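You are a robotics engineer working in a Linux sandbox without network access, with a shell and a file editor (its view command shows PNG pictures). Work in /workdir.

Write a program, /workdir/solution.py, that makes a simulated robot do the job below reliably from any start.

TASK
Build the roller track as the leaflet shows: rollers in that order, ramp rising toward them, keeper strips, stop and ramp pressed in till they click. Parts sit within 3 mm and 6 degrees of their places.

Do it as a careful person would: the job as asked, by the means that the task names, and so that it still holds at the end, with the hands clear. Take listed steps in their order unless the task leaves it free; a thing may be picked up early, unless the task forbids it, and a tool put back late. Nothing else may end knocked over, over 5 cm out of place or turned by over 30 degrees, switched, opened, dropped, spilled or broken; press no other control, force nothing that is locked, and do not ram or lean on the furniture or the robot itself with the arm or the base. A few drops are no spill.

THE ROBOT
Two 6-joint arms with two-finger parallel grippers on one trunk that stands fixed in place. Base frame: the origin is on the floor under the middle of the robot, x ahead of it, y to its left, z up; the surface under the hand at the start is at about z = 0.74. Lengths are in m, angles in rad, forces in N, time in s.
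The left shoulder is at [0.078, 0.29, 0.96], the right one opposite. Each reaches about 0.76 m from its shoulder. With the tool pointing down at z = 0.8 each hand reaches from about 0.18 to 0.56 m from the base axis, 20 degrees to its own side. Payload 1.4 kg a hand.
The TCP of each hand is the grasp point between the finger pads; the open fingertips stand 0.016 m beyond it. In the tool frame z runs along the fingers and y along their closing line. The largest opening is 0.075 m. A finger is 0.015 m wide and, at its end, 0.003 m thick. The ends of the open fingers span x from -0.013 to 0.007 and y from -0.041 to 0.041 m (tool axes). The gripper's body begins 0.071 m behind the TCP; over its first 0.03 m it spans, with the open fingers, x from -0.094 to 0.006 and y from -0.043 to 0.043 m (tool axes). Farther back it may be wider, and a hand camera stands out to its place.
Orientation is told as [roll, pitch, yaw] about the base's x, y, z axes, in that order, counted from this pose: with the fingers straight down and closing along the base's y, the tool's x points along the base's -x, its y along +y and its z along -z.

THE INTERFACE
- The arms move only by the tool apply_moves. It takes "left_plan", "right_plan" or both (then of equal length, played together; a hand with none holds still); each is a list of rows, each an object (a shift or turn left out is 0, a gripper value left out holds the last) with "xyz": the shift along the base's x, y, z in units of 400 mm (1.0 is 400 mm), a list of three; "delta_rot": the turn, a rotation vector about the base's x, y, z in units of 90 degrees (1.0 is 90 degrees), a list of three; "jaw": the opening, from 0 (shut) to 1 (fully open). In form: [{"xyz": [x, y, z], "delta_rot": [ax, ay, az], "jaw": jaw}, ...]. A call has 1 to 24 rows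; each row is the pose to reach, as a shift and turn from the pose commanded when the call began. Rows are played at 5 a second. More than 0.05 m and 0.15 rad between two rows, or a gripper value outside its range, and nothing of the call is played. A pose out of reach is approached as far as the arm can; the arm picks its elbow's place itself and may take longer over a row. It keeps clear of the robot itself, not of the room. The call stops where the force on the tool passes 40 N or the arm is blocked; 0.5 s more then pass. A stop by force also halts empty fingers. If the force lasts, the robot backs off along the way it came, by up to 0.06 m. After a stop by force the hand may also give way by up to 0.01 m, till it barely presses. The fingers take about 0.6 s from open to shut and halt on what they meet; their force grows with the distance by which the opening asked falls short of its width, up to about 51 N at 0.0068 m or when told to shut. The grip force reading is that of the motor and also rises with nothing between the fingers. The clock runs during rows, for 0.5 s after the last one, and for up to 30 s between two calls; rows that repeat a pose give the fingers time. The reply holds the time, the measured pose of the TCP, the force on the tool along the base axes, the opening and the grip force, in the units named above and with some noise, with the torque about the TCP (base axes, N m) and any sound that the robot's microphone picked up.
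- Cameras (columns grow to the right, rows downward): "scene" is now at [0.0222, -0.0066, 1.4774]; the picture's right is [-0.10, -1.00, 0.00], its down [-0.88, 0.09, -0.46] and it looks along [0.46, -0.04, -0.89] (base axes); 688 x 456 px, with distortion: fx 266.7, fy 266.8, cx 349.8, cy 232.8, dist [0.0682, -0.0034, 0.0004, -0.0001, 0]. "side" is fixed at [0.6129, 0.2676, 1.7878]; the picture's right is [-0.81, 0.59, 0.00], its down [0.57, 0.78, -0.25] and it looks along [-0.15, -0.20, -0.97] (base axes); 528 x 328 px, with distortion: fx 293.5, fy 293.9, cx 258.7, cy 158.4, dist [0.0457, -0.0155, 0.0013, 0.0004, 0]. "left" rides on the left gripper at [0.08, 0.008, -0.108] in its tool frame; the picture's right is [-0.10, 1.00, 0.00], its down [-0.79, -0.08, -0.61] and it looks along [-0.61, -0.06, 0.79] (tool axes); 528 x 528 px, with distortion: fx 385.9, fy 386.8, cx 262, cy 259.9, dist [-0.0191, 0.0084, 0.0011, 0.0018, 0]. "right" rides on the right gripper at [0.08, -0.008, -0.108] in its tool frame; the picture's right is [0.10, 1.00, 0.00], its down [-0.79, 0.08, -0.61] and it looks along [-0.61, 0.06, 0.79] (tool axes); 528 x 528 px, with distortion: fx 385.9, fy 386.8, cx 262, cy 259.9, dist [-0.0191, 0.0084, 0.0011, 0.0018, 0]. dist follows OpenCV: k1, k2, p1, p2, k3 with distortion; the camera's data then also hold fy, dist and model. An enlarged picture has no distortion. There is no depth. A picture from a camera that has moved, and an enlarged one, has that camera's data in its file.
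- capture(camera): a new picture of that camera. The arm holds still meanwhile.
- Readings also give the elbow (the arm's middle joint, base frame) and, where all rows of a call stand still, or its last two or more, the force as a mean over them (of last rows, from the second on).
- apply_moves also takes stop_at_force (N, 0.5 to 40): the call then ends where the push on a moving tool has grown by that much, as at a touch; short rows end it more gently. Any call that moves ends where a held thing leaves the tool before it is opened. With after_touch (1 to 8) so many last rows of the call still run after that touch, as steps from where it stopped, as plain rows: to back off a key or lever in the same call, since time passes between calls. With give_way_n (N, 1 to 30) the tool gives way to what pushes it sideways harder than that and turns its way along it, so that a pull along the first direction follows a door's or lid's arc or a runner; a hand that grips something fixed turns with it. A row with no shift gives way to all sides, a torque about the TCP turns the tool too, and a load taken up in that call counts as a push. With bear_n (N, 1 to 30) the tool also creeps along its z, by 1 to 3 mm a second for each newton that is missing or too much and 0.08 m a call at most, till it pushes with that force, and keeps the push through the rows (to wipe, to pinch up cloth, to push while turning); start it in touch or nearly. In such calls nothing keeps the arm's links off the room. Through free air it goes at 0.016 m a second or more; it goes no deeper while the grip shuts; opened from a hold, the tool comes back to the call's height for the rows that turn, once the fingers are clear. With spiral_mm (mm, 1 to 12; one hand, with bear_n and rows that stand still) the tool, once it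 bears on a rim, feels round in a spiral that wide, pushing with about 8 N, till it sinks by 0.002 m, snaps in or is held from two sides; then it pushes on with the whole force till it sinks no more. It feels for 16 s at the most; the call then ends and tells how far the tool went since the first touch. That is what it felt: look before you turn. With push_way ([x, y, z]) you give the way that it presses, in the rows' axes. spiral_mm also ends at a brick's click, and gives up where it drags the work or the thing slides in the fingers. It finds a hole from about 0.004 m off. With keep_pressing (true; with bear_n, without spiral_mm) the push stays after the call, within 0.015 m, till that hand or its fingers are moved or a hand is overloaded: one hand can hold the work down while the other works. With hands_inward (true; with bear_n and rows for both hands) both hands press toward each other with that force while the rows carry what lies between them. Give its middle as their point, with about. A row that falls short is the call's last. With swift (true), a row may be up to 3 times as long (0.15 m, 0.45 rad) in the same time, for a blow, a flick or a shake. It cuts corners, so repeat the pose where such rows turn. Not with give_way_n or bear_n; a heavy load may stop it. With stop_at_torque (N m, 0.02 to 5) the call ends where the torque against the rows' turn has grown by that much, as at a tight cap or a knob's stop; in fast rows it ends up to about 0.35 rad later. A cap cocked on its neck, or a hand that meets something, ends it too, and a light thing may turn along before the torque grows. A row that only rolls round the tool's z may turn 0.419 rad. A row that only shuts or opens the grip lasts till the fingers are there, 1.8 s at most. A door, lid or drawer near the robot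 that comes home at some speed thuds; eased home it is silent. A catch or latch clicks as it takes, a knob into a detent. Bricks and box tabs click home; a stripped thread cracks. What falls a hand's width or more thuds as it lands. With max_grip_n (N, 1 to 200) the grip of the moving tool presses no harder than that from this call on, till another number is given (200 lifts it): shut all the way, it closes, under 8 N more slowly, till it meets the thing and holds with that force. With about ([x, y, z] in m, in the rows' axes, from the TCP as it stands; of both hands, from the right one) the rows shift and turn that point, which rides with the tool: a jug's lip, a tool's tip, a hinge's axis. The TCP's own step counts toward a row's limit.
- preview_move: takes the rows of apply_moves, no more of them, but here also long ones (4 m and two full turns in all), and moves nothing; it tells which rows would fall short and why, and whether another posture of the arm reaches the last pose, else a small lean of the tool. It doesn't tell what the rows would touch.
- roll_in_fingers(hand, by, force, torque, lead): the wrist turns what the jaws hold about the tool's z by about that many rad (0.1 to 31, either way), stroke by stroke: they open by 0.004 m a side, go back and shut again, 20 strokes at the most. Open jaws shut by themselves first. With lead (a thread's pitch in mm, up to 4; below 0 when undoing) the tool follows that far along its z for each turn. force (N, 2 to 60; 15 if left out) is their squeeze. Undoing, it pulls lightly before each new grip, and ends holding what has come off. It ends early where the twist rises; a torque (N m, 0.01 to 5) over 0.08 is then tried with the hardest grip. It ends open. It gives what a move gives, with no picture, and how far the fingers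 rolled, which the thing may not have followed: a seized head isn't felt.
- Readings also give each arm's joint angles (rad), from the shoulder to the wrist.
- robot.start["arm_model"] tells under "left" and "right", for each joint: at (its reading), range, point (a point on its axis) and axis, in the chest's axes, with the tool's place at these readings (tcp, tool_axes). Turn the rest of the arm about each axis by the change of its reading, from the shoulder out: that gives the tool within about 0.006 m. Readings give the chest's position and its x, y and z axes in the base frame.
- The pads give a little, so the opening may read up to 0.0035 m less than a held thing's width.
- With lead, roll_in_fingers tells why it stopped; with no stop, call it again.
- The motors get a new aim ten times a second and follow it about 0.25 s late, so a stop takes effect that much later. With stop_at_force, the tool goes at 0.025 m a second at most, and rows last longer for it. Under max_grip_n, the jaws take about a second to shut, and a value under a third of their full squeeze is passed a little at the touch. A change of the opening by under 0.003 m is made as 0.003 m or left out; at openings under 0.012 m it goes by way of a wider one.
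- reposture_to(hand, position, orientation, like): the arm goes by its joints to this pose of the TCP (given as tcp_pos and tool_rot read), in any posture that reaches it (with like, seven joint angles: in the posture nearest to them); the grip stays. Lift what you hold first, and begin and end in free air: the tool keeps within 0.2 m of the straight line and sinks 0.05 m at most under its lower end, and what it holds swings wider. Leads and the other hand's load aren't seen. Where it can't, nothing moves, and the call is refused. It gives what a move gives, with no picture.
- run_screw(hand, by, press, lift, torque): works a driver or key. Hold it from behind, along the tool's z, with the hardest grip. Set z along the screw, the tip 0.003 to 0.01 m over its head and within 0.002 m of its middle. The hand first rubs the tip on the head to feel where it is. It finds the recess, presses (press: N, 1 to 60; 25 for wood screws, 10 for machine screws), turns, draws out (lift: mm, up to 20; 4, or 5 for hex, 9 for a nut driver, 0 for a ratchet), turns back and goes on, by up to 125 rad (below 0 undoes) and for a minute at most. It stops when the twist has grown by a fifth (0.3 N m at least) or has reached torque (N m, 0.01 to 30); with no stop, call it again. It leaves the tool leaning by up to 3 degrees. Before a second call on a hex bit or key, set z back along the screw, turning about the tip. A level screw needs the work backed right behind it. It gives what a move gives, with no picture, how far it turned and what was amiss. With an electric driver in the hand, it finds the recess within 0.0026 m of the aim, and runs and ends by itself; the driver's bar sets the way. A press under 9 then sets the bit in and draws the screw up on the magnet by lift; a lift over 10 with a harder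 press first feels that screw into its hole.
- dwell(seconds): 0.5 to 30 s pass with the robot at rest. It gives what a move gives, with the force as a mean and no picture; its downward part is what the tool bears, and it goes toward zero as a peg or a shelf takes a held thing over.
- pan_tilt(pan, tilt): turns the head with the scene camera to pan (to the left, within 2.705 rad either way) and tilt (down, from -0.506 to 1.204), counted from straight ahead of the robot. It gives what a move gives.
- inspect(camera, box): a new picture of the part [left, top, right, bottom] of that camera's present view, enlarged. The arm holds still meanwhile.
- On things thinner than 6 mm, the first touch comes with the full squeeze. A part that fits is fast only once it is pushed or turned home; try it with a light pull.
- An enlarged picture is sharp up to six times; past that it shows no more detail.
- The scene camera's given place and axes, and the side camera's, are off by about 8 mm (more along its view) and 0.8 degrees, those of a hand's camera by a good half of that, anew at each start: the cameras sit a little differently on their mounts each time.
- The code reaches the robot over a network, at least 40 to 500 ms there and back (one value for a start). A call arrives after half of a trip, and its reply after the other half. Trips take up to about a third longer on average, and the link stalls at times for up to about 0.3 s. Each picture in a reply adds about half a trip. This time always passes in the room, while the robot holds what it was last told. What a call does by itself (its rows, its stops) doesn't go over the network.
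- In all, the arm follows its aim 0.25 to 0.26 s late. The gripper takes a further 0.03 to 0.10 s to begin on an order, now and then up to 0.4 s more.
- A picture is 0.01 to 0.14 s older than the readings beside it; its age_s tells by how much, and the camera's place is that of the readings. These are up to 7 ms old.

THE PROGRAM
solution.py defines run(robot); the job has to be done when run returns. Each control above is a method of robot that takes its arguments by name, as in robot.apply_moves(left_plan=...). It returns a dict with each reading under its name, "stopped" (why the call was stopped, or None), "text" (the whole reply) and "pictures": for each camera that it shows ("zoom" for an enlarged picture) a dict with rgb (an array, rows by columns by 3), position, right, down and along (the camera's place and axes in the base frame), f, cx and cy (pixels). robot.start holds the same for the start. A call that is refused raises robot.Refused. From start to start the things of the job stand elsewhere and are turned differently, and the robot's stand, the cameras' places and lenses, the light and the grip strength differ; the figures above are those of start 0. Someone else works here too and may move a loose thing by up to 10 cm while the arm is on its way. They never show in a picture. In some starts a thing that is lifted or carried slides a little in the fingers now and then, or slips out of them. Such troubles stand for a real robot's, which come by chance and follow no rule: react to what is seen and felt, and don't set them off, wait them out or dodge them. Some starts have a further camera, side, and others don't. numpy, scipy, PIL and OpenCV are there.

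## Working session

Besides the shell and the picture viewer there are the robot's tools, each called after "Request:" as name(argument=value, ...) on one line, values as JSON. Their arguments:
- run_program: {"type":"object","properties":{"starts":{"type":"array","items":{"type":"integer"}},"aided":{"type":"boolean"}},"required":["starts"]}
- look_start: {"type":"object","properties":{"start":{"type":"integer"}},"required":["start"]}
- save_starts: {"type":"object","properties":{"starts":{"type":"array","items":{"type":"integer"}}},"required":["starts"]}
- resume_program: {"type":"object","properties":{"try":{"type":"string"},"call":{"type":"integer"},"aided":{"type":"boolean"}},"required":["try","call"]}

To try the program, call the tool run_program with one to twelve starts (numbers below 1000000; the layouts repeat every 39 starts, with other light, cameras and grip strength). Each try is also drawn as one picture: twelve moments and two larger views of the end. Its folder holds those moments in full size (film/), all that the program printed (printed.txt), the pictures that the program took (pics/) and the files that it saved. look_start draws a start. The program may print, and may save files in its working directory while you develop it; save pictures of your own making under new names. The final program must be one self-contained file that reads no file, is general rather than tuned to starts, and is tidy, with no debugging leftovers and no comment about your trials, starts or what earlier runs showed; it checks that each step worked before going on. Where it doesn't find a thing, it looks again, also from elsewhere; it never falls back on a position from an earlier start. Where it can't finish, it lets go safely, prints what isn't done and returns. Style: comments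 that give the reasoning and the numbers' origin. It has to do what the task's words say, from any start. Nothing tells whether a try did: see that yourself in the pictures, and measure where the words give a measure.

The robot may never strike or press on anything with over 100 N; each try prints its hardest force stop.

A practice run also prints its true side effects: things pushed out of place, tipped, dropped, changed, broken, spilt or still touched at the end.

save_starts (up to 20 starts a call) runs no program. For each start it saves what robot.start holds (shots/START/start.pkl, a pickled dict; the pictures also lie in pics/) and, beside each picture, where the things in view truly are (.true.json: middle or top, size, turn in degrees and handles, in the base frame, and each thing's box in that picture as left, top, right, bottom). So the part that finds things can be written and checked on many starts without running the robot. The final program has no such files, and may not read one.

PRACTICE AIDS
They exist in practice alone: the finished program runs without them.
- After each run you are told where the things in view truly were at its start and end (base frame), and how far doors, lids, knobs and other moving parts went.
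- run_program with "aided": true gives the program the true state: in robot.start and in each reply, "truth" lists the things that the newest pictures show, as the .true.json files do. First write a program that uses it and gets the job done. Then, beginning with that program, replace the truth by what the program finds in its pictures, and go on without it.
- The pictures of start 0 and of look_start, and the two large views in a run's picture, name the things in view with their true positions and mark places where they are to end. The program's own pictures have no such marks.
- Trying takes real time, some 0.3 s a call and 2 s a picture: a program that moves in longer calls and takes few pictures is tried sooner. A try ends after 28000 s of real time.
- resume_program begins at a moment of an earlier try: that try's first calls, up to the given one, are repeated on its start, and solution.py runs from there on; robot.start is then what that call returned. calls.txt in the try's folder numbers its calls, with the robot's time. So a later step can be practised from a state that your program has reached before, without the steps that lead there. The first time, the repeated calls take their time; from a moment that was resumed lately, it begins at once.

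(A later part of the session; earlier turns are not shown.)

```bash
cd /workdir; cat src/10_geom* src/15_arm* src/20_shape* src/25_parts*
```

```text
import time

import cv2
import numpy as np
from scipy.ndimage import distance_transform_edt
from scipy.spatial import ConvexHull
from scipy.spatial.transform import Rotation

MM = 1e-3
DEG = np.pi / 180
HANDS = ("left", "right")
SIDE = {"left": 1, "right": -1}
OTHER = {"left": "right", "right": "left"}
TABLE = 0.74
UP = np.array([0.0, 0.0, 1.0])
DOWN = np.diag([-1.0, 1.0, -1.0])  # tool axes at roll = pitch = yaw = 0


# ---------------------------------------------------------------- rigid motions

def rot(v):
    return cv2.Rodrigues(np.asarray(v, float))[0]


def rot_x(a):
    return rot([a, 0, 0])


def rot_y(a):
    return rot([0, a, 0])


def rot_z(a):
    return rot([0, 0, a])


def log_rot(R):
    return Rotation.from_matrix(R).as_rotvec()


def pose(R=None, p=(0, 0, 0)):
    T = np.eye(4)
    if R is not None:
        T[:3, :3] = R
    T[:3, 3] = p
    return T


def shift(x, y, z):
    return pose(None, (x, y, z))


def inv(T):
    return pose(T[:3, :3].T, -T[:3, :3].T @ T[:3, 3])


def apply(T, P):
    return np.asarray(P) @ T[:3, :3].T + T[:3, 3]


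def motion(v):
    """Pose from a small shift v[:3] and a turn v[3:]."""
    return pose(rot(v[3:]), v[:3])


def log_pose(T):
    return np.r_[T[:3, 3], log_rot(T[:3, :3])]


def skew(p):
    return np.array([[0, -p[2], p[1]], [p[2], 0, -p[0]], [-p[1], p[0], 0]])


def adjoint(T):
    """Carries a small motion from the frame T into T's parent frame."""
    R = T[:3, :3]
    return np.block([[R, skew(T[:3, 3]) @ R], [np.zeros((3, 3)), R]])


def unit(v):
    v = np.asarray(v, float)
    return v / np.maximum(np.linalg.norm(v, axis=-1, keepdims=True), 1e-12)


def norm(v):
    return float(np.linalg.norm(v))


def wrap(a):
    return (a + np.pi) % (2 * np.pi) - np.pi


def apart(A, B):
    """Distance and angle between two poses."""
    return norm(A[:3, 3] - B[:3, 3]), norm(log_rot(A[:3, :3] @ B[:3, :3].T))


def blend(A, B, t):
    turn = log_rot(B[:3, :3] @ A[:3, :3].T)
    return pose(rot(turn * t) @ A[:3, :3], A[:3, 3] + (B[:3, 3] - A[:3, 3]) * t)


def moved(T, d):
    """T shifted by d along the parent's axes."""
    return shift(*d) @ T


def heading(v):
    return float(np.arctan2(v[1], v[0]))


# ---------------------------------------------------------------- the arm's geometry

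# Ranges, and the joints' places at zero angles (from robot.start["arm_model"]; the same for both
# arms but mirrored).
Q_LOW = np.array([-2.583, -1.535, 0.035, -1.535, 0.035, -2.059])
Q_HIGH = np.array([3.019, 2.059, 3.054, 1.535, 3.106, 2.059])
UPPER_ARM, FOREARM, WRIST_LINK = 0.264, float(np.hypot(0.06, 0.245)), 0.074
WRIST_TO_TCP = np.array([0.044, 0.0, 0.1663])  # tool axes


def chain(hand, q):
    """Tool pose, and a point on and the direction of each joint's axis, at joint angles q."""
    s = SIDE[hand]
    points = np.array([[0.06, 0.3 * s, 0.96], [0.08, 0.3 * s, 0.96], [0.08, 0.3 * s, 1.224],
                       [0.02, 0.3 * s, 1.469], [0.02, 0.3 * s, 1.543], [0.02, 0.3 * s, 1.543]])
    axes = np.array([[0, 0, -s], [0, 1, 0], [0, 1, 0], [0, 1, 0], [-s, 0, 0], [0, 1, 0]], float)
    T = np.eye(4)
    for i in range(6):
        R = rot(axes[i] * q[i])
        T = T @ pose(R, points[i] - R @ points[i])
        points[i], axes[i] = apply(T, points[i]), T[:3, :3] @ axes[i]
    return T @ pose([[1, 0, 0], [0, 0, -s], [0, s, 0]], [0.064, 0.1337 * s, 1.543]), points, axes


def joint_angles(hand, T):
    """Joint angles for the tool poses T (..., 4, 4), elbow up, and how far the arm could still stretch."""
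    s = SIDE[hand]
    R = T[..., :3, :3]
    W = T[..., :3, 3] - R @ WRIST_TO_TCP - [0.06, 0.3 * s, 0.96]
    swing = np.arctan2(W[..., 1], W[..., 0])
    c, n = np.cos(swing)[..., None], np.sin(swing)[..., None]
    outward, sideways, upward = c * R[..., 0, :] + n * R[..., 1, :], c * R[..., 1, :] - n * R[..., 0, :], R[..., 2, :]
    q5 = np.arccos(np.clip(-s * sideways[..., 2], -1, 1))
    pitch = np.arctan2(outward[..., 2], upward[..., 2]) % (2 * np.pi)
    out = np.hypot(W[..., 0], W[..., 1]) - 0.02 - WRIST_LINK * np.sin(pitch)
    high = W[..., 2] - WRIST_LINK * np.cos(pitch)
    span = np.hypot(out, high)
    bend = np.arccos(np.clip((span ** 2 - UPPER_ARM ** 2 - FOREARM ** 2) / (2 * UPPER_ARM * FOREARM), -1, 1))
    q2 = np.arctan2(out, high) - np.arctan2(FOREARM * np.sin(bend), UPPER_ARM + FOREARM * np.cos(bend))
    q3 = bend + np.arctan2(0.06, 0.245)
    across = np.cos(pitch)[..., None] * outward - np.sin(pitch)[..., None] * upward
    q6 = s * np.arctan2(across[..., 1], across[..., 0])
    return np.stack([-s * swing, q2, q3, pitch - q2 - q3, q5, q6], -1), UPPER_ARM + FOREARM - span


def gravity_torques(hand, q):
    """The joints' loads (N m) under guessed link masses; only their trend with posture matters."""
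    T, P, A = chain(hand, q)
    masses = np.array([0, 1.2, 1.0, 0.4, 0.35, 0.8])
    centres = np.vstack([P[0], (P[1:4] + P[2:5]) / 2, P[4], apply(T, [-0.03, 0, -0.09])])
    return np.array([np.cross(masses[i:] @ (centres[i:] - P[i]), -9.81 * UP) @ A[i] for i in range(6)])

# ---------------------------------------------------------------- shapes

def box(x0, x1, y0, y1, z0, z1):
    return np.array([[x, y, z] for x in (x0, x1) for y in (y0, y1) for z in (z0, z1)], float)


def prism(xz, y0, y1):
    return np.array([[x, y, z] for x, z in xz for y in (y0, y1)], float)


def drum(radius, y0, y1, facets):
    angles = (np.arange(facets) + 0.5) * 2 * np.pi / facets
    return prism(radius * np.c_[np.cos(angles), np.sin(angles)], y0, y1)


def face_planes(V):
    E = ConvexHull(V).equations
    return E[np.unique(np.round(E, 5) + 0.0, axis=0, return_index=True)[1]]


class Shape:
    """A thing as convex solids (they hide and collide) and edges (they show in pictures).

    All is given in mm. An edge may be rounded: then it is the axis of the rounding,
    and the outline that a camera sees lies one radius beside it.
    """

    def __init__(self):
        self.corners, self.planes, self.edges = [], [], []

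    def solid(self, V):
        self.corners.append(V * MM)
        self.planes.append(face_planes(V * MM))

    def line(self, a, b, weight=1.0):
        self.edges.append(np.r_[np.multiply(a, MM), np.multiply(b, MM), np.zeros(7), weight, weight])

    def path(self, points, weight=1.0):
            self.line(a, b, weight)

    def body(self, V, radius=0.0, crease=0.5, keep=None):
        """A convex solid with its own edges; crease weighs those inside its outline."""
        self.solid(V)
        planes = face_planes(V)
        on = np.abs(V @ planes[:, :3].T + planes[:, 3]) < 1e-3
        core = np.array([v + np.linalg.lstsq(planes[o, :3], np.full(o.sum(), -radius), rcond=None)[0]
                         for v, o in zip(V, on)])
        for i in range(len(V)):
            for j in range(i):
                faces = np.flatnonzero(on[i] & on[j])
                if len(faces) == 2 and (keep is None or keep(V[i], V[j])):
                    n1, n2 = planes[faces, :3]
                    inner = crease if n1 @ n2 < 0.85 else 0.0  # facets of a round face don't show
                    self.edges.append(np.r_[core[i] * MM, core[j] * MM, n1, n2, radius * MM, 1.0, inner])

    def done(self):
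        self.edges = np.array(self.edges).reshape(-1, 15)
        self.hull = np.vstack(self.corners)
        self.centres = np.array([V.mean(0) for V in self.corners])
        self.radii = np.array([np.linalg.norm(V - V.mean(0), axis=1).max() for V in self.corners])
        return self

    def skin(self, spacing):
        """Points spread over the solids' faces, about spacing apart, with the corners."""
        points = [self.hull]
        for V, E in zip(self.corners, self.planes):
            for plane in E:
                face = V[np.abs(V @ plane[:3] + plane[3]) < 2e-5]
                axes = np.linalg.svd(face - face.mean(0))[2][:2]
                flat = (face - face[0]) @ axes.T
                a, b = [np.linspace(lo, hi, int((hi - lo) / spacing) + 2) for lo, hi in zip(flat.min(0), flat.max(0))]
                P = face[0] + np.stack(np.meshgrid(a, b), -1).reshape(-1, 2) @ axes
                points.append(P[(P @ E[:, :3].T + E[:, 3]).max(1) < 2e-5])
                ring = face[cv2.convexHull(flat.astype(np.float32), returnPoints=False)[:, 0]]
                points += [np.linspace(p, q, int(norm(q - p) / spacing) + 2) for p, q in zip(ring, np.roll(ring, 1, 0))]
        P = np.vstack(points)
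        P = P[self.gap(P) > -0.2 * MM]
        return P[np.unique(np.round(P / (0.6 * spacing)), axis=0, return_index=True)[1]]

    def hides(self, P, eye, margin):
        """Which of the points P lie behind this shape, grown by margin, as seen from eye."""
        hidden = np.zeros(len(P), bool)
        ray = eye - P
        length = np.einsum("ij,ij->i", ray, ray)
        for E, c, r in zip(self.planes, self.centres, self.radii):
            t = np.clip(np.einsum("ij,ij->i", c - P, ray) / length, 0, 1)
            off = P + ray * t[:, None] - c
            near = np.flatnonzero((np.einsum("ij,ij->i", off, off) < (r + 2 * abs(margin)) ** 2) & ~hidden)
            if len(near):
                a = P[near] @ E[:, :3].T + E[:, 3] - margin
                b = ray[near] @ E[:, :3].T + 1e-12
                t = -a / b
                hidden[near] = np.where(b < 0, t, 0).max(1).clip(0) < np.where(b > 0, t, 1).min(1).clip(None, 1)
        return hidden

    def gap(self, P):
        """Distance of each point from the shape (a lower bound near edges; below 0 inside)."""
        return np.min([(P @ E[:, :3].T + E[:, 3]).max(1) for E in self.planes], axis=0)


# The parts' sizes, in mm, are measured from enlarged pictures of them.
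# Channel frame: origin on the mat under its middle, the arrow points along -x.
NOTCHES = (np.arange(8) - 3.5) * 52


def make_channel():
    s = Shape()
    s.solid(box(-240, 240, -34, 34, 0, 3))
    top = [(-240, 32)]
    for x in NOTCHES:
        top += [(x - 6, 32), (x - 3.4, 29), (x - 3.4, 22), (x + 3.4, 22), (x + 3.4, 29), (x + 6, 32)]
    top.append((240, 32))
    ends = [[(-240, 0), (-240, 32)]]
    for x in NOTCHES:
        ends += [[(x - 3.4, 0), (x - 3.4, 29), (x - 6, 32)], [(x + 3.4, 0), (x + 3.4, 29), (x + 6, 32)]]
    ends.append([(240, 0), (240, 32)])
    for k in (1, -1):
        s.solid(np.array([[x, k * y, z] for x in (-240, 240)
                          for y, z in ((31, 0), (31, 11), (32.4, 14), (34, 14), (34, 0))], float))
        s.solid(box(-240, 240, 22 * k, 25 * k, 0, 22))
        for a, b in zip(ends[::2], ends[1::2]):
            s.solid(prism(a + b, 22 * k, 25 * k))
        for y in (22 * k, 25 * k):
            # Short edges are all that fixes the place along the channel, so they weigh more.
            for (x0, z0), (x1, z1) in zip(top, top[1:]):
                s.line((x0, y, z0), (x1, y, z1), 1.0 if abs(x1 - x0) > 10 else 2.0)
            s.line((-240, y, 3), (240, y, 3), 0.6)
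        for x, z in top:
            s.line((x, 22 * k, z), (x, 25 * k, z), 2.0)
        s.line((-240, 34 * k, 14), (240, 34 * k, 14))
        s.line((-240, 32.4 * k, 14), (240, 32.4 * k, 14), 0.4)
        s.line((-240, 34 * k, 0), (240, 34 * k, 0), 0.3)
        for x in (-206, 0, 206):  # roofed blocks in the groove; a strip goes between two of them
            s.solid(prism([(x - 2, 0), (x - 2, 17), (x, 21), (x + 2, 17), (x + 2, 0)], 25 * k, 31 * k))
        for x in (-240, 240):
            s.path([(x, k * y, z) for y, z in ((34, 0), (34, 14), (32.4, 14))])
            s.path([(x, k * y, z) for y, z in ((31, 3), (25, 3), (25, 32))], 2.0)
            s.line((x, 22 * k, 32), (x, 22 * k, 24), 2.0)
    for x0 in (-240, -213, 204, 237):
        s.solid(box(x0, x0 + 3, -22, 22, 0, 24))
        for x in (x0, x0 + 3):
            s.line((x, -22, 24), (x, 22, 24), 1.5)
            s.line((x, -22, 3), (x, 22, 3), 1.0 if abs(x) < 240 else 0.0)
    s.path([(-200, -15, 3.2), (-200, 15, 3.2), (-80.3, 15, 3.2), (-80.3, -15, 3.2), (-200, -15, 3.2)])
    return s.done()


def make_roller():
    """Origin in its middle, axle along y."""
    s = Shape()
    s.body(drum(18.08, -20, 20, 24), 1.0, 0.3)
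    s.solid(drum(7, -21.5, 21.5, 8))
    s.body(drum(3, -24, 24, 8), 0.0, 0.3)
    return s.done()


def make_strip():
    """Origin under the middle of the web, length along x, head up."""
    s = Shape()
    s.body(box(-101, 101, -2.6, 2.6, 0, 30), 0.9, 0.4)
    s.body(box(-101, 101, -6.6, 6.6, 30, 38), 0.9, 0.4)
    s.edges = [np.r_[e[:13], e[13:] * (1 if abs(e[3] - e[0]) > 0.1 else 3)] for e in s.edges]
    return s.done()


def make_stop():
    """Origin under the middle of the foot; a rubber pad on each face."""
    s = Shape()
    s.body(box(-11.5, 11.5, -21.6, 21.6, 0, 29.2), 0.5, 0.4)
    s.body(box(-9.5, 9.5, -25, 25, 29.2, 70), 3.6, 0.0)
    s.solid(box(-10.4, 10.4, -17, 17, 45.6, 64))
    for x in (-10.4, 10.4):
        s.path([(x, y, z) for y, z in ((-17, 45.6), (17, 45.6), (17, 64), (-17, 64), (-17, 45.6))], 0.7)
    return s.done()


def make_ramp():
    """Origin under its middle, the high side facing -x."""
    s = Shape()
    s.body(prism([(-14.6, 0), (14.6, 0), (14.6, 29.7), (-14.6, 41)], -21.6, 21.6), 0.7, 0.35)
    return s.done()


RACK_SEATS = [(x, 0, 23) for x in (-99, -33, 33, 99)]
HOLDER_SLOTS = (-25, 25)


def make_rack(full):
    """The rollers lie across it."""
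    s = Shape()
    s.body(box(-130, 130, -36.1, 36.1, 0, 4), 0.8, 0.2)
    for k in (1, -1):
        s.body(box(-115, 115, 22 * k, 27 * k, 4, 26), 0.0, 0.3)
    for seat in RACK_SEATS * full:
        s.body(drum(18.08, -20, 20, 24) + seat, 1.0, 0.2)
    return s.done()


def make_holder():
    s = Shape()
    s.body(box(-42.2, 42.2, -85.3, 85.3, 0, 4), 0.8, 0.2)
    for x in HOLDER_SLOTS:
        for j, k in ((1, 1), (1, -1), (-1, 1), (-1, -1)):
            s.body(box(x + 3.4 * j, x + 8.8 * j, 54 * k, 66 * k, 4, 15.5), 0.7, 0.4)
    return s.done()


CHANNEL, ROLLER, STRIP, STOP, RAMP = make_channel(), make_roller(), make_strip(), make_stop(), make_ramp()
RACK, FULL_RACK, HOLDER = make_rack(False), make_rack(True), make_holder()

# A finger's sections in the tool frame: z, x from, x to, y from, y to (y from the pad's plane).
FINGER = [(15.8, -7, 5.7, 0, 2.7), (-12.5, -30.6, 7, 0.8, 6.6), (-34, -56, 8.1, 1.8, 14.4),
          (-48, -95, 8.7, 2.4, 23), (-71, -95, 9.3, 2.8, 23)]
TIP = FINGER[0][0] * MM
FULL_GAP = 0.075


def make_gripper(gap):
    """Fingers, body, motor and camera. Its edges are the fingers' outline as their own camera sees it."""
    s = Shape()
    g = gap / 2 / MM
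    for k in (1, -1):
        cuts = [[[x, k * (g + y), z] for x in (x0, x1) for y in (y0, y1)] for z, x0, x1, y0, y1 in FINGER]
        for a, b in zip(cuts, cuts[1:]):
            s.solid(np.array(a + b))
        s.path([(x, k * (g + y), z) for x, y, z in ((-7, 0, 15.8), (5.7, 0, 15.8), (5.7, 2.7, 15.8))], 2.0)
        s.path([(x, k * (g + y), z) for x, y, z in ((5.7, 2.7, 15.8), (7, 6.6, -12.5), (9.1, 22.1, -55.3))])
        s.path([(x, k * (g + y), z) for x, y, z in ((-7, 0, 15.8), (-30.6, 0.8, -12.5), (-39, 1.3, -22.6))])
    s.solid(box(-95, 9, -43, 43, -88, -61))
    s.solid(drum(32, -200, -88, 8)[:, [0, 2, 1]] - [44, 0, 0])
    s.solid(box(9, 108, -22, 22, -140, -98))  # the camera on its rod
    return s.done()
```

```bash
cd /workdir; cat src/30_vision* src/40_things*
```

```text
# ---------------------------------------------------------------- pictures

BINS = 8  # edge directions told apart in the coarse search
MAT_RGB = np.array([0.6, 0.94, 1.0])  # the mat's colour in a light that makes the white rollers grey


class Picture:
    """One picture with its camera: projection, and maps of where edges lie."""

    def __init__(self, data, camera):
        self.rgb = data["rgb"]
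        self.camera = camera
        self.size = np.array(self.rgb.shape[1::-1])
        self.f = np.array([data["f"], data.get("fy", data["f"])], float)
        self.c = np.array([data["cx"], data["cy"]], float)
        self.dist = None if data.get("dist") is None else np.array(data["dist"], float)
        axes = np.array([data["right"], data["down"], data["along"]]).T
        self.told = pose(Rotation.from_matrix(axes).as_matrix(), data["position"])
        # The root evens out contrast, so that black parts keep their edges.
        self.tone = cv2.GaussianBlur(np.sqrt(self.rgb.astype(np.float32) + 8), (0, 0), 0.8)
        self.at = self.told  # the camera's pose as it is believed to be
        self._nearest = self._grain = self._paints = None

    def project(self, P):
        xy = P[..., :2] / np.maximum(P[..., 2:], 1e-3)
        if self.dist is not None:
            k1, k2, p1, p2, _ = self.dist
            x, y = xy[..., 0], xy[..., 1]
            r = np.minimum(x * x + y * y, 4.0)
            d = 1 + r * (k1 + r * k2)
            xy = np.stack([x * d + 2 * p1 * x * y + p2 * (r + 2 * x * x),
                           y * d + p1 * (r + 2 * y * y) + 2 * p2 * x * y], -1)
        return xy * self.f + self.c

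    def rays(self, u):
        xy = (np.asarray(u, float).reshape(-1, 2) - self.c) / self.f
        if self.dist is not None:
            xy = cv2.undistortPoints(xy[:, None], np.eye(3), self.dist)[:, 0]
        return np.c_[xy, np.ones(len(xy))]

    def inside(self, u, border=0):
        return np.all((u >= border) & (u <= self.size - 1 - border), axis=-1)

    def pixels(self, P):
        """Where points of the base frame show."""
        return self.project(apply(inv(self.at), P))

    def ground(self, u, z):
        """The points at height z that the pixels u show."""
        ray = self.rays(u) @ self.at[:3, :3].T
        return self.at[:3, 3] + ray * (z - self.at[2, 3]) / ray[:, 2:]

    def paint(self, name):
        """Mask of one of the colours on the bench; the limits lie midway between their hues."""
        if self._paints is None:
            rgb = cv2.GaussianBlur(self.rgb, (0, 0), 1.0).astype(np.float32)
            h, s, v = cv2.split(cv2.cvtColor(rgb, cv2.COLOR_RGB2HSV))
            mat = (h > 130) & (h < 210) & (s > 0.17) & (s < 0.6) & (v > 40)
            # The mat is the same in every light, so it serves to take out colour cast and exposure.
            gain = MAT_RGB / (np.median(rgb[mat], axis=0) if mat.mean() > 0.01 else 100 * MAT_RGB)
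            blown = rgb.min(2) > 225
            h, s, v = cv2.split(cv2.cvtColor(rgb * gain.astype(np.float32), cv2.COLOR_RGB2HSV))
            h = (h + 40) % 360 - 40
            green = (h > 155) & (h < 208) & (s > 0.25) & ~blown
            vivid = (s > 0.4) & (v > 0.35)
            self._paints = {
                "mat": green & (v > 0.42), "red": vivid & (h < 8), "orange": vivid & (h >= 8) & (h < 36),
                "yellow": vivid & (h >= 36) & (h < 80), "blue": vivid & (h > 208) & (h < 245),
                "white": ~green & (s < 0.33) & (v > 1.1),
                "black": (v < 0.42) | (~green & ~vivid & (v <= 1.1))}
        return self._paints[name]

    def slopes(self):
        return [cv2.Sobel(self.tone, cv2.CV_32F, *d, scale=1 / 8) for d in ((1, 0), (0, 1))]

    @property
    def grain(self):
        """The slope that noise and the mat's mottle give; an edge must stand out of it."""
        if self._grain is None:
            gx, gy = self.slopes()
            self._grain = max(0.035, float(np.percentile(np.sqrt((gx * gx + gy * gy).sum(2))[::3, ::3], 40)))
        return self._grain

    def nearest_edges(self):
        """For each direction and pixel, the nearest edge pixel of about that direction."""
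        if self._nearest is None:
            gx, gy = self.slopes()
            xx, xy, yy = (gx * gx).sum(2), (gx * gy).sum(2), (gy * gy).sum(2)
            angle = 0.5 * np.arctan2(2 * xy, xx - yy)
            strength = np.sqrt(xx + yy)
            gain = 60 / self.grain
            dx, dy = [np.clip(strength * gain * f(angle), -3e4, 3e4).astype(np.int16) for f in (np.cos, np.sin)]
            edge = cv2.Canny(dx, dy, 130, 240, L2gradient=True) > 0
            self._nearest = np.full((BINS,) + edge.shape + (2,), -999, np.int16)
            for b in range(BINS):
                mask = edge & (np.abs(np.sin(angle - b * np.pi / BINS)) < 0.36)
                if mask.any():
                    label = cv2.distanceTransformWithLabels((~mask).astype(np.uint8), cv2.DIST_L2, 3,
                                                            labelType=cv2.DIST_LABEL_PIXEL)[1]
                    self._nearest[b] = np.argwhere(mask)[:, ::-1].astype(np.int16)[label - 1]
        return self._nearest

    def edge_offsets(self, u, n, reach):
        """How far along the normals n the best edge lies from the pixels u (nan: none)."""
        s = np.arange(-reach - 1.5, reach + 1.51, 0.5)
        along = np.c_[n[:, 1], -n[:, 0]]
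        profile = 0
        for k in (-1.5, 0, 1.5):
            m = (u[:, None] + n[:, None] * s[:, None] + along[:, None] * k).astype(np.float32)
            profile = profile + cv2.remap(self.tone, m[..., 0], m[..., 1], cv2.INTER_LINEAR,
                                          borderMode=cv2.BORDER_REPLICATE) / 3
        g = np.linalg.norm(profile[:, 3:] - profile[:, :-3], axis=2) / 1.5
        s = (s[3:] + s[:-3]) / 2
        mid = g[:, 1:-1]
        peak = (mid >= g[:, 2:]) & (mid > g[:, :-2]) & (mid > 1.8 * self.grain)
        merit = peak * np.minimum(mid / self.grain, 10) * np.exp(-(s[1:-1] / (0.7 * reach)) ** 2)
        j = merit.argmax(1) + 1
        i = np.arange(len(j))
        bend = np.minimum(g[i, j - 1] - 2 * g[i, j] + g[i, j + 1], -1e-6)
        return np.where(merit.max(1) > 0, s[j] + 0.25 * (g[i, j - 1] - g[i, j + 1]) / bend, np.nan)


def outline(pic, shape, T, hiders=(), step=5.0):
    """Points on the edges that show of a shape at T: places, edge directions, weights.

    T and the poses of the hiders (shape, pose, margin) are in the camera's frame.
    """
    eye = inv(T)[:3, 3]
    E = shape.edges
    a, d = E[:, :3], E[:, 3:6] - E[:, :3]
    sight = eye - a - d / 2
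    span = np.linalg.norm(np.cross(d, unit(sight)), axis=1) / np.linalg.norm(sight, axis=1) * pic.f[0] / step
    count = np.clip(np.round(span), span > 0.4, 200).astype(int)
    i = np.repeat(np.arange(len(E)), count)
    t = (np.arange(len(i)) - np.repeat(np.cumsum(count) - count, count) + 0.75) / (count[i] + 0.5)
    P, D, E = a[i] + d[i] * t[:, None], unit(d)[i], E[i]
    n1, n2, radius = E[:, 6:9], E[:, 9:12], E[:, 12:13]
    sight = unit(eye - P)
    front1, front2 = [np.einsum("ij,ij->i", n, sight) >= 0 for n in (n1, n2)]
    out = unit(np.cross(D, sight))
    out *= np.sign(np.einsum("ij,ij->i", out, n1 + n2))[:, None]
    rim = front1 != front2
    P = P + radius * np.where(rim[:, None], out, unit(n1 + n2))
    # A rounded edge is tested where the sharp corner of its solid is.
    probe = P + radius * unit(n1 + n2) * 0.75
    w = np.where(rim, E[:, 13], E[:, 14] * front1)
    C = apply(T, P)
    keep = (w > 0) & (C[:, 2] > 0.03) & pic.inside(pic.project(C), 3)
    keep[keep] = ~shape.hides(probe[keep], eye, -0.15 * MM)
    for other, at, margin in hiders:
        back = inv(at)
        keep[keep] = ~other.hides(apply(back, C[keep]), back[:3, 3], margin)
    return P[keep], D[keep], w[keep]


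def linearise(pic, P, D, T):
    """Pixels, edge normals, and how a small motion in the shape's frame shifts the edges."""
    C = apply(T, P)
    u = pic.project(C)
    flow = np.stack([(pic.project(C + T[:3, k] * 1e-5) - u) / 1e-5 for k in range(3)], -1)
    t = unit(np.einsum("ijk,ik->ij", flow, D))
    n = np.c_[-t[:, 1], t[:, 0]]
    push = np.einsum("ij,ijk->ik", n, flow)
    return u, n, np.c_[push, np.cross(P, push)]


class Fit:
    """T: pose in the camera's frame. info: what the picture tells of a motion in the shape's
    frame. share: the part of the outline that lies on edges. seen: the outline's length, px."""

    def __init__(self, T, info=None, share=0.0, seen=0.0, strain=0.0):
        self.T, self.share, self.seen, self.strain = T, share, seen, strain
        self.info = np.zeros((6, 6)) if info is None else info


def search(pic, shape, T, spread, hiders, keep):
    """Coarse search round T: the best few distinct values of xi, for poses T * motion(spread @ xi)."""
    P, D, w = outline(pic, shape, T, hiders, 4.0)
    if len(P) < 12:
        return []
    rng = np.random.default_rng(0)
    pick = rng.permutation(len(P))[:350]
    P, D, w = P[pick], D[pick], w[pick]
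    u, n, J = linearise(pic, P, D, T)
    J = J @ spread
    sway = float(np.sqrt(np.mean((J * J).sum(1))))
    if sway < 1.0:
        return [np.zeros(spread.shape[1])]
    bins = np.round(np.arctan2(n[:, 1], n[:, 0]) / np.pi * BINS).astype(int) % BINS
    nearest = pic.nearest_edges()
    P32, top = P.astype(np.float32), pic.size - 1

    def misses(xi, m=len(P)):
        v = xi @ spread.T
        R = (T[:3, :3] @ Rotation.from_rotvec(v[:, 3:]).as_matrix()).astype(np.float32)
        u = pic.project(P32[:m] @ R.transpose(0, 2, 1) + apply(T, v[:, :3])[:, None].astype(np.float32))
        at = np.clip(u + 0.5, 0, top).astype(int)
        return nearest[bins[:m], at[..., 1], at[..., 0]] - u

    def merit(xi, width, m=len(P)):
        miss = (misses(xi, m) ** 2).sum(2)
        return np.exp(-miss / (2 * width ** 2)) @ w[:m] / w[:m].sum() - 0.002 * (xi * xi).sum(1)

    k = spread.shape[1]
    xi = rng.normal(size=(int(np.clip(12 * sway ** 2, 60, 4000)), k)) * 1.2
    xi[0] = 0
    width = float(np.clip(sway / 4, 1.5, 7))
    xi = xi[np.argsort(-merit(xi, width, min(len(P), 160)))[:int(np.clip(5 * sway, 12, 90))]]
    for width in np.geomspace(width, 1.0, 9):
        miss = misses(xi)
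        weight = w / (1 + (miss * miss).sum(2) / width ** 2) ** 2 / (width ** 2 * len(P) / 60)
        JW = J.T * weight[:, None]
        pull = JW @ (miss * n).sum(2)[..., None] - xi[..., None]
        xi = xi + np.linalg.solve(JW @ J + np.eye(k), pull)[..., 0]
    best = []
    for x in xi[np.argsort(-merit(xi, 1.0))]:
        if all(np.sqrt(np.mean((J @ (x - y)) ** 2)) > 1.2 for y in best):
            best.append(x)
        if len(best) == keep:
            break
    return best


def refine(pic, shape, T0, spread, xi, hiders, reaches=(3.0, 2.0, 1.5)):
    """Pull the outline onto the edges next to it, to a fraction of a pixel."""
    k = spread.shape[1]
    P, D, w = outline(pic, shape, T0 @ motion(spread @ xi), hiders, 4.0)
    if len(P) < 12:
        return Fit(T0)
    # Neighbouring points err alike, so a whole outline counts as 40 independent ones at most.
    trust = 1 / (0.3 ** 2 * max(1.0, w.sum() / 40))
    for reach in reaches:
        u, n, J = linearise(pic, P, D, T0 @ motion(spread @ xi))
        miss = pic.edge_offsets(u, n, reach)
        found = np.isfinite(miss)
        miss, A, step = np.nan_to_num(miss), J @ spread, np.zeros(k)
        for _ in range(3):
            left = miss - A @ step
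            weight = found * w * trust / (1 + (left / (0.4 * reach)) ** 2)
            step = np.linalg.solve((A.T * weight) @ A + np.eye(k), (A.T * weight) @ miss - xi)
        xi = xi + step
    share = (found * w * np.exp(-0.5 * ((miss - A @ step) / 0.7) ** 2)).sum() / w.sum()
    return Fit(T0 @ motion(spread @ xi), (J.T * weight) @ J, share, 4.0 * w.sum(), float(xi @ xi))


def fit_shape(pic, shape, T, spread, hiders=(), keep=3):
    """The pose near T that best explains the picture.

    spread (6 x k) holds the standard motions, in the shape's frame, by which T may be off.
    """
    fits = [refine(pic, shape, T, spread, xi, hiders) for xi in search(pic, shape, T, spread, hiders, keep)]
    return max(fits, key=lambda f: f.share - 0.002 * f.strain, default=Fit(T))


# ---------------------------------------------------------------- the things on the bench

def resting(shape, down):
    """Pose of a shape that lies on the plane z = 0 with its direction `down` downward, centred."""
    down = unit(down)
    axis = np.cross(down, -UP)
    R = rot(unit(axis) * np.arccos(-down[2])) if norm(axis) > 1e-6 else rot_x(np.pi * (down[2] > 0))
    P = shape.hull @ R.T
    return pose(R, -np.r_[(P.min(0) + P.max(0))[:2] / 2, P[:, 2].min()])


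class Kind:
    """downs: the directions in the part's frame that can point down when it rests.
    twin: the turn that leaves it looking the same."""

    def __init__(self, name, shape, paints, downs=((0, 0, -1),), twin=None):
        self.name, self.shape, self.paints, self.twin = name, shape, paints, twin
        self.rests = [resting(shape, d) for d in downs]
        self.middle = (shape.hull.min(0) + shape.hull.max(0)) / 2
        self.skin = shape.skin(0.003)
        self.round = shape is ROLLER


HALF_TURN = pose(rot_z(np.pi))
ROLLERS = {paint: Kind(paint + " roller", ROLLER, [paint], twin=HALF_TURN) for paint in ("blue", "red", "white")}
# A lying strip rests on its head's side and its web's edge: 4 mm over 30 mm.
KEEPER = Kind("keeper strip", STRIP, ["orange"], [(0, 0, -1), (0, -30, -4), (0, 0, 1)], HALF_TURN)
CARTON_STOP = Kind("stop", STOP, ["yellow", "black"], [(0, 0, -1), (1, 0, 0.03), (0, 1, -0.1), (0, 0, 1)], HALF_TURN)
ENTRY_RAMP = Kind("ramp", RAMP, ["black"], [(0, 0, -1), (-1, 0, 0), (1, 0, 0), (0, 1, 0), (0, -1, 0), (11.3, 0, 29.2)])
TRACK = Kind("channel", CHANNEL, ["white"])
ROLLER_RACK = Kind("rack", RACK, ["black"])
STRIP_HOLDER = Kind("holder", HOLDER, ["black"])


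class Thing:
    """A thing and its pose in the base frame. seat: its place in the channel's frame, once there."""

    def __init__(self, kind, T, score=0.0):
        self.kind, self.shape, self.T, self.score = kind, kind.shape, T, score
        self.seat = None

    @property
    def middle(self):
        return apply(self.T, self.kind.middle)


def hiders_in(pic, things, margin=0.5 * MM):
    back = inv(pic.at)
    return [(t.shape, back @ t.T, margin) for t in things]


def painted(pic, kind, T, hiders):
    """The share of what shows of a part at T (camera's frame) that has its colour, and how much shows."""
    P = kind.skin[::3]
    eye = inv(T)[:3, 3]
    C = apply(T, P[~kind.shape.hides(P, eye, -0.3 * MM)])
    count = len(C)
    C = C[(C[:, 2] > 0.03) & pic.inside(pic.project(C), 1)]
    for other, at, margin in hiders:
        back = inv(at)
        C = C[~other.hides(apply(back, C), back[:3, 3], margin + 0.5 * MM)]
    if len(C) < 8:
        return 0.0, 0.0
    u = pic.project(C)
    u = np.round(u + unit(pic.project(apply(T, kind.middle)) - u) * 1.5).astype(int).clip(0, pic.size - 1)
    hit = np.any([pic.paint(p)[u[:, 1], u[:, 0]] for p in kind.paints], axis=0)
    return float(hit.mean()), len(C) / count


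def play(kind, T, shift_sd, turn_sd, axes=np.eye(3)):
    """Spread for a part at T that may be off along and about `axes`, turning about its middle."""
    frame = pose(T[:3, :3].T @ axes, kind.middle)
    spread = adjoint(frame) * np.r_[np.broadcast_to(shift_sd, 3), np.broadcast_to(turn_sd, 3)]
    if kind.round:
        spread[4] = 0  # a roller's spin doesn't show
    return spread


def silhouette(pic, shape, T, canvas, value=1):
    """Paint a shape at T (base frame) into a canvas of the picture's size."""
    for V in shape.corners:
        u = np.round(pic.pixels(apply(T, V)) * 8).astype(np.int32)
        cv2.fillConvexPoly(canvas, cv2.convexHull(u), value, shift=3)
    return canvas


def cradles(things):
    """The poses in which racks and channel can hold a roller."""
    seats = {ROLLER_RACK: RACK_SEATS, TRACK: [(x, 0, 25) for x in NOTCHES]}
    return [t.T @ shift(*np.multiply(p, MM)) for t in things for p in seats.get(t.kind, ())]


def grounded(kind, T, eye, others):
    """One picture tells little of distance: slide the part along the line of sight to the
    lowest place where it lies on the mat or on the other things."""
    middle = apply(T, kind.middle)
    ray = (eye - middle) / (eye - middle)[2]
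    if kind.round:
        for seat in cradles(others):
            if norm(middle + ray * (seat[2, 3] - middle[2]) - seat[:3, 3]) < 0.006:
                return seat
    if kind is KEEPER and T[2, 2] > 0.97:
        for slot in [t.T @ pose(rot_z(np.pi / 2), (x * MM, 0, 4 * MM))
                     for t in others if t.kind is STRIP_HOLDER for x in HOLDER_SLOTS]:
            along, across, _ = apply(inv(slot), T[:3, 3] + ray * (slot[2, 3] - T[2, 3]))
            if abs(across) < 0.004 and abs(along) < 0.035 and abs(T[:3, 0] @ slot[:3, 1]) < 0.05:
                return slot @ shift(along, 0, 0)
    P = apply(T, kind.skin)
    lifts = TABLE - P[:, 2].min() + np.arange(0, 0.045, 0.001)
    P = P[::2] + lifts[:, None, None] * ray
    depth = np.zeros(len(lifts))
    for t in others:
        Q = apply(inv(t.T), P)
        near = np.all((Q > t.shape.hull.min(0)) & (Q < t.shape.hull.max(0)), axis=2)
        gaps = np.zeros(near.shape)
        gaps[near] = t.shape.gap(Q[near])
        depth = np.maximum(depth, -gaps.min(1))
    # An overlap of 1 mm is within the error of the poses.
    return moved(T, ray * lifts[np.argmin(lifts + 15 * np.maximum(depth - MM, 0) + 2 * depth)])
```

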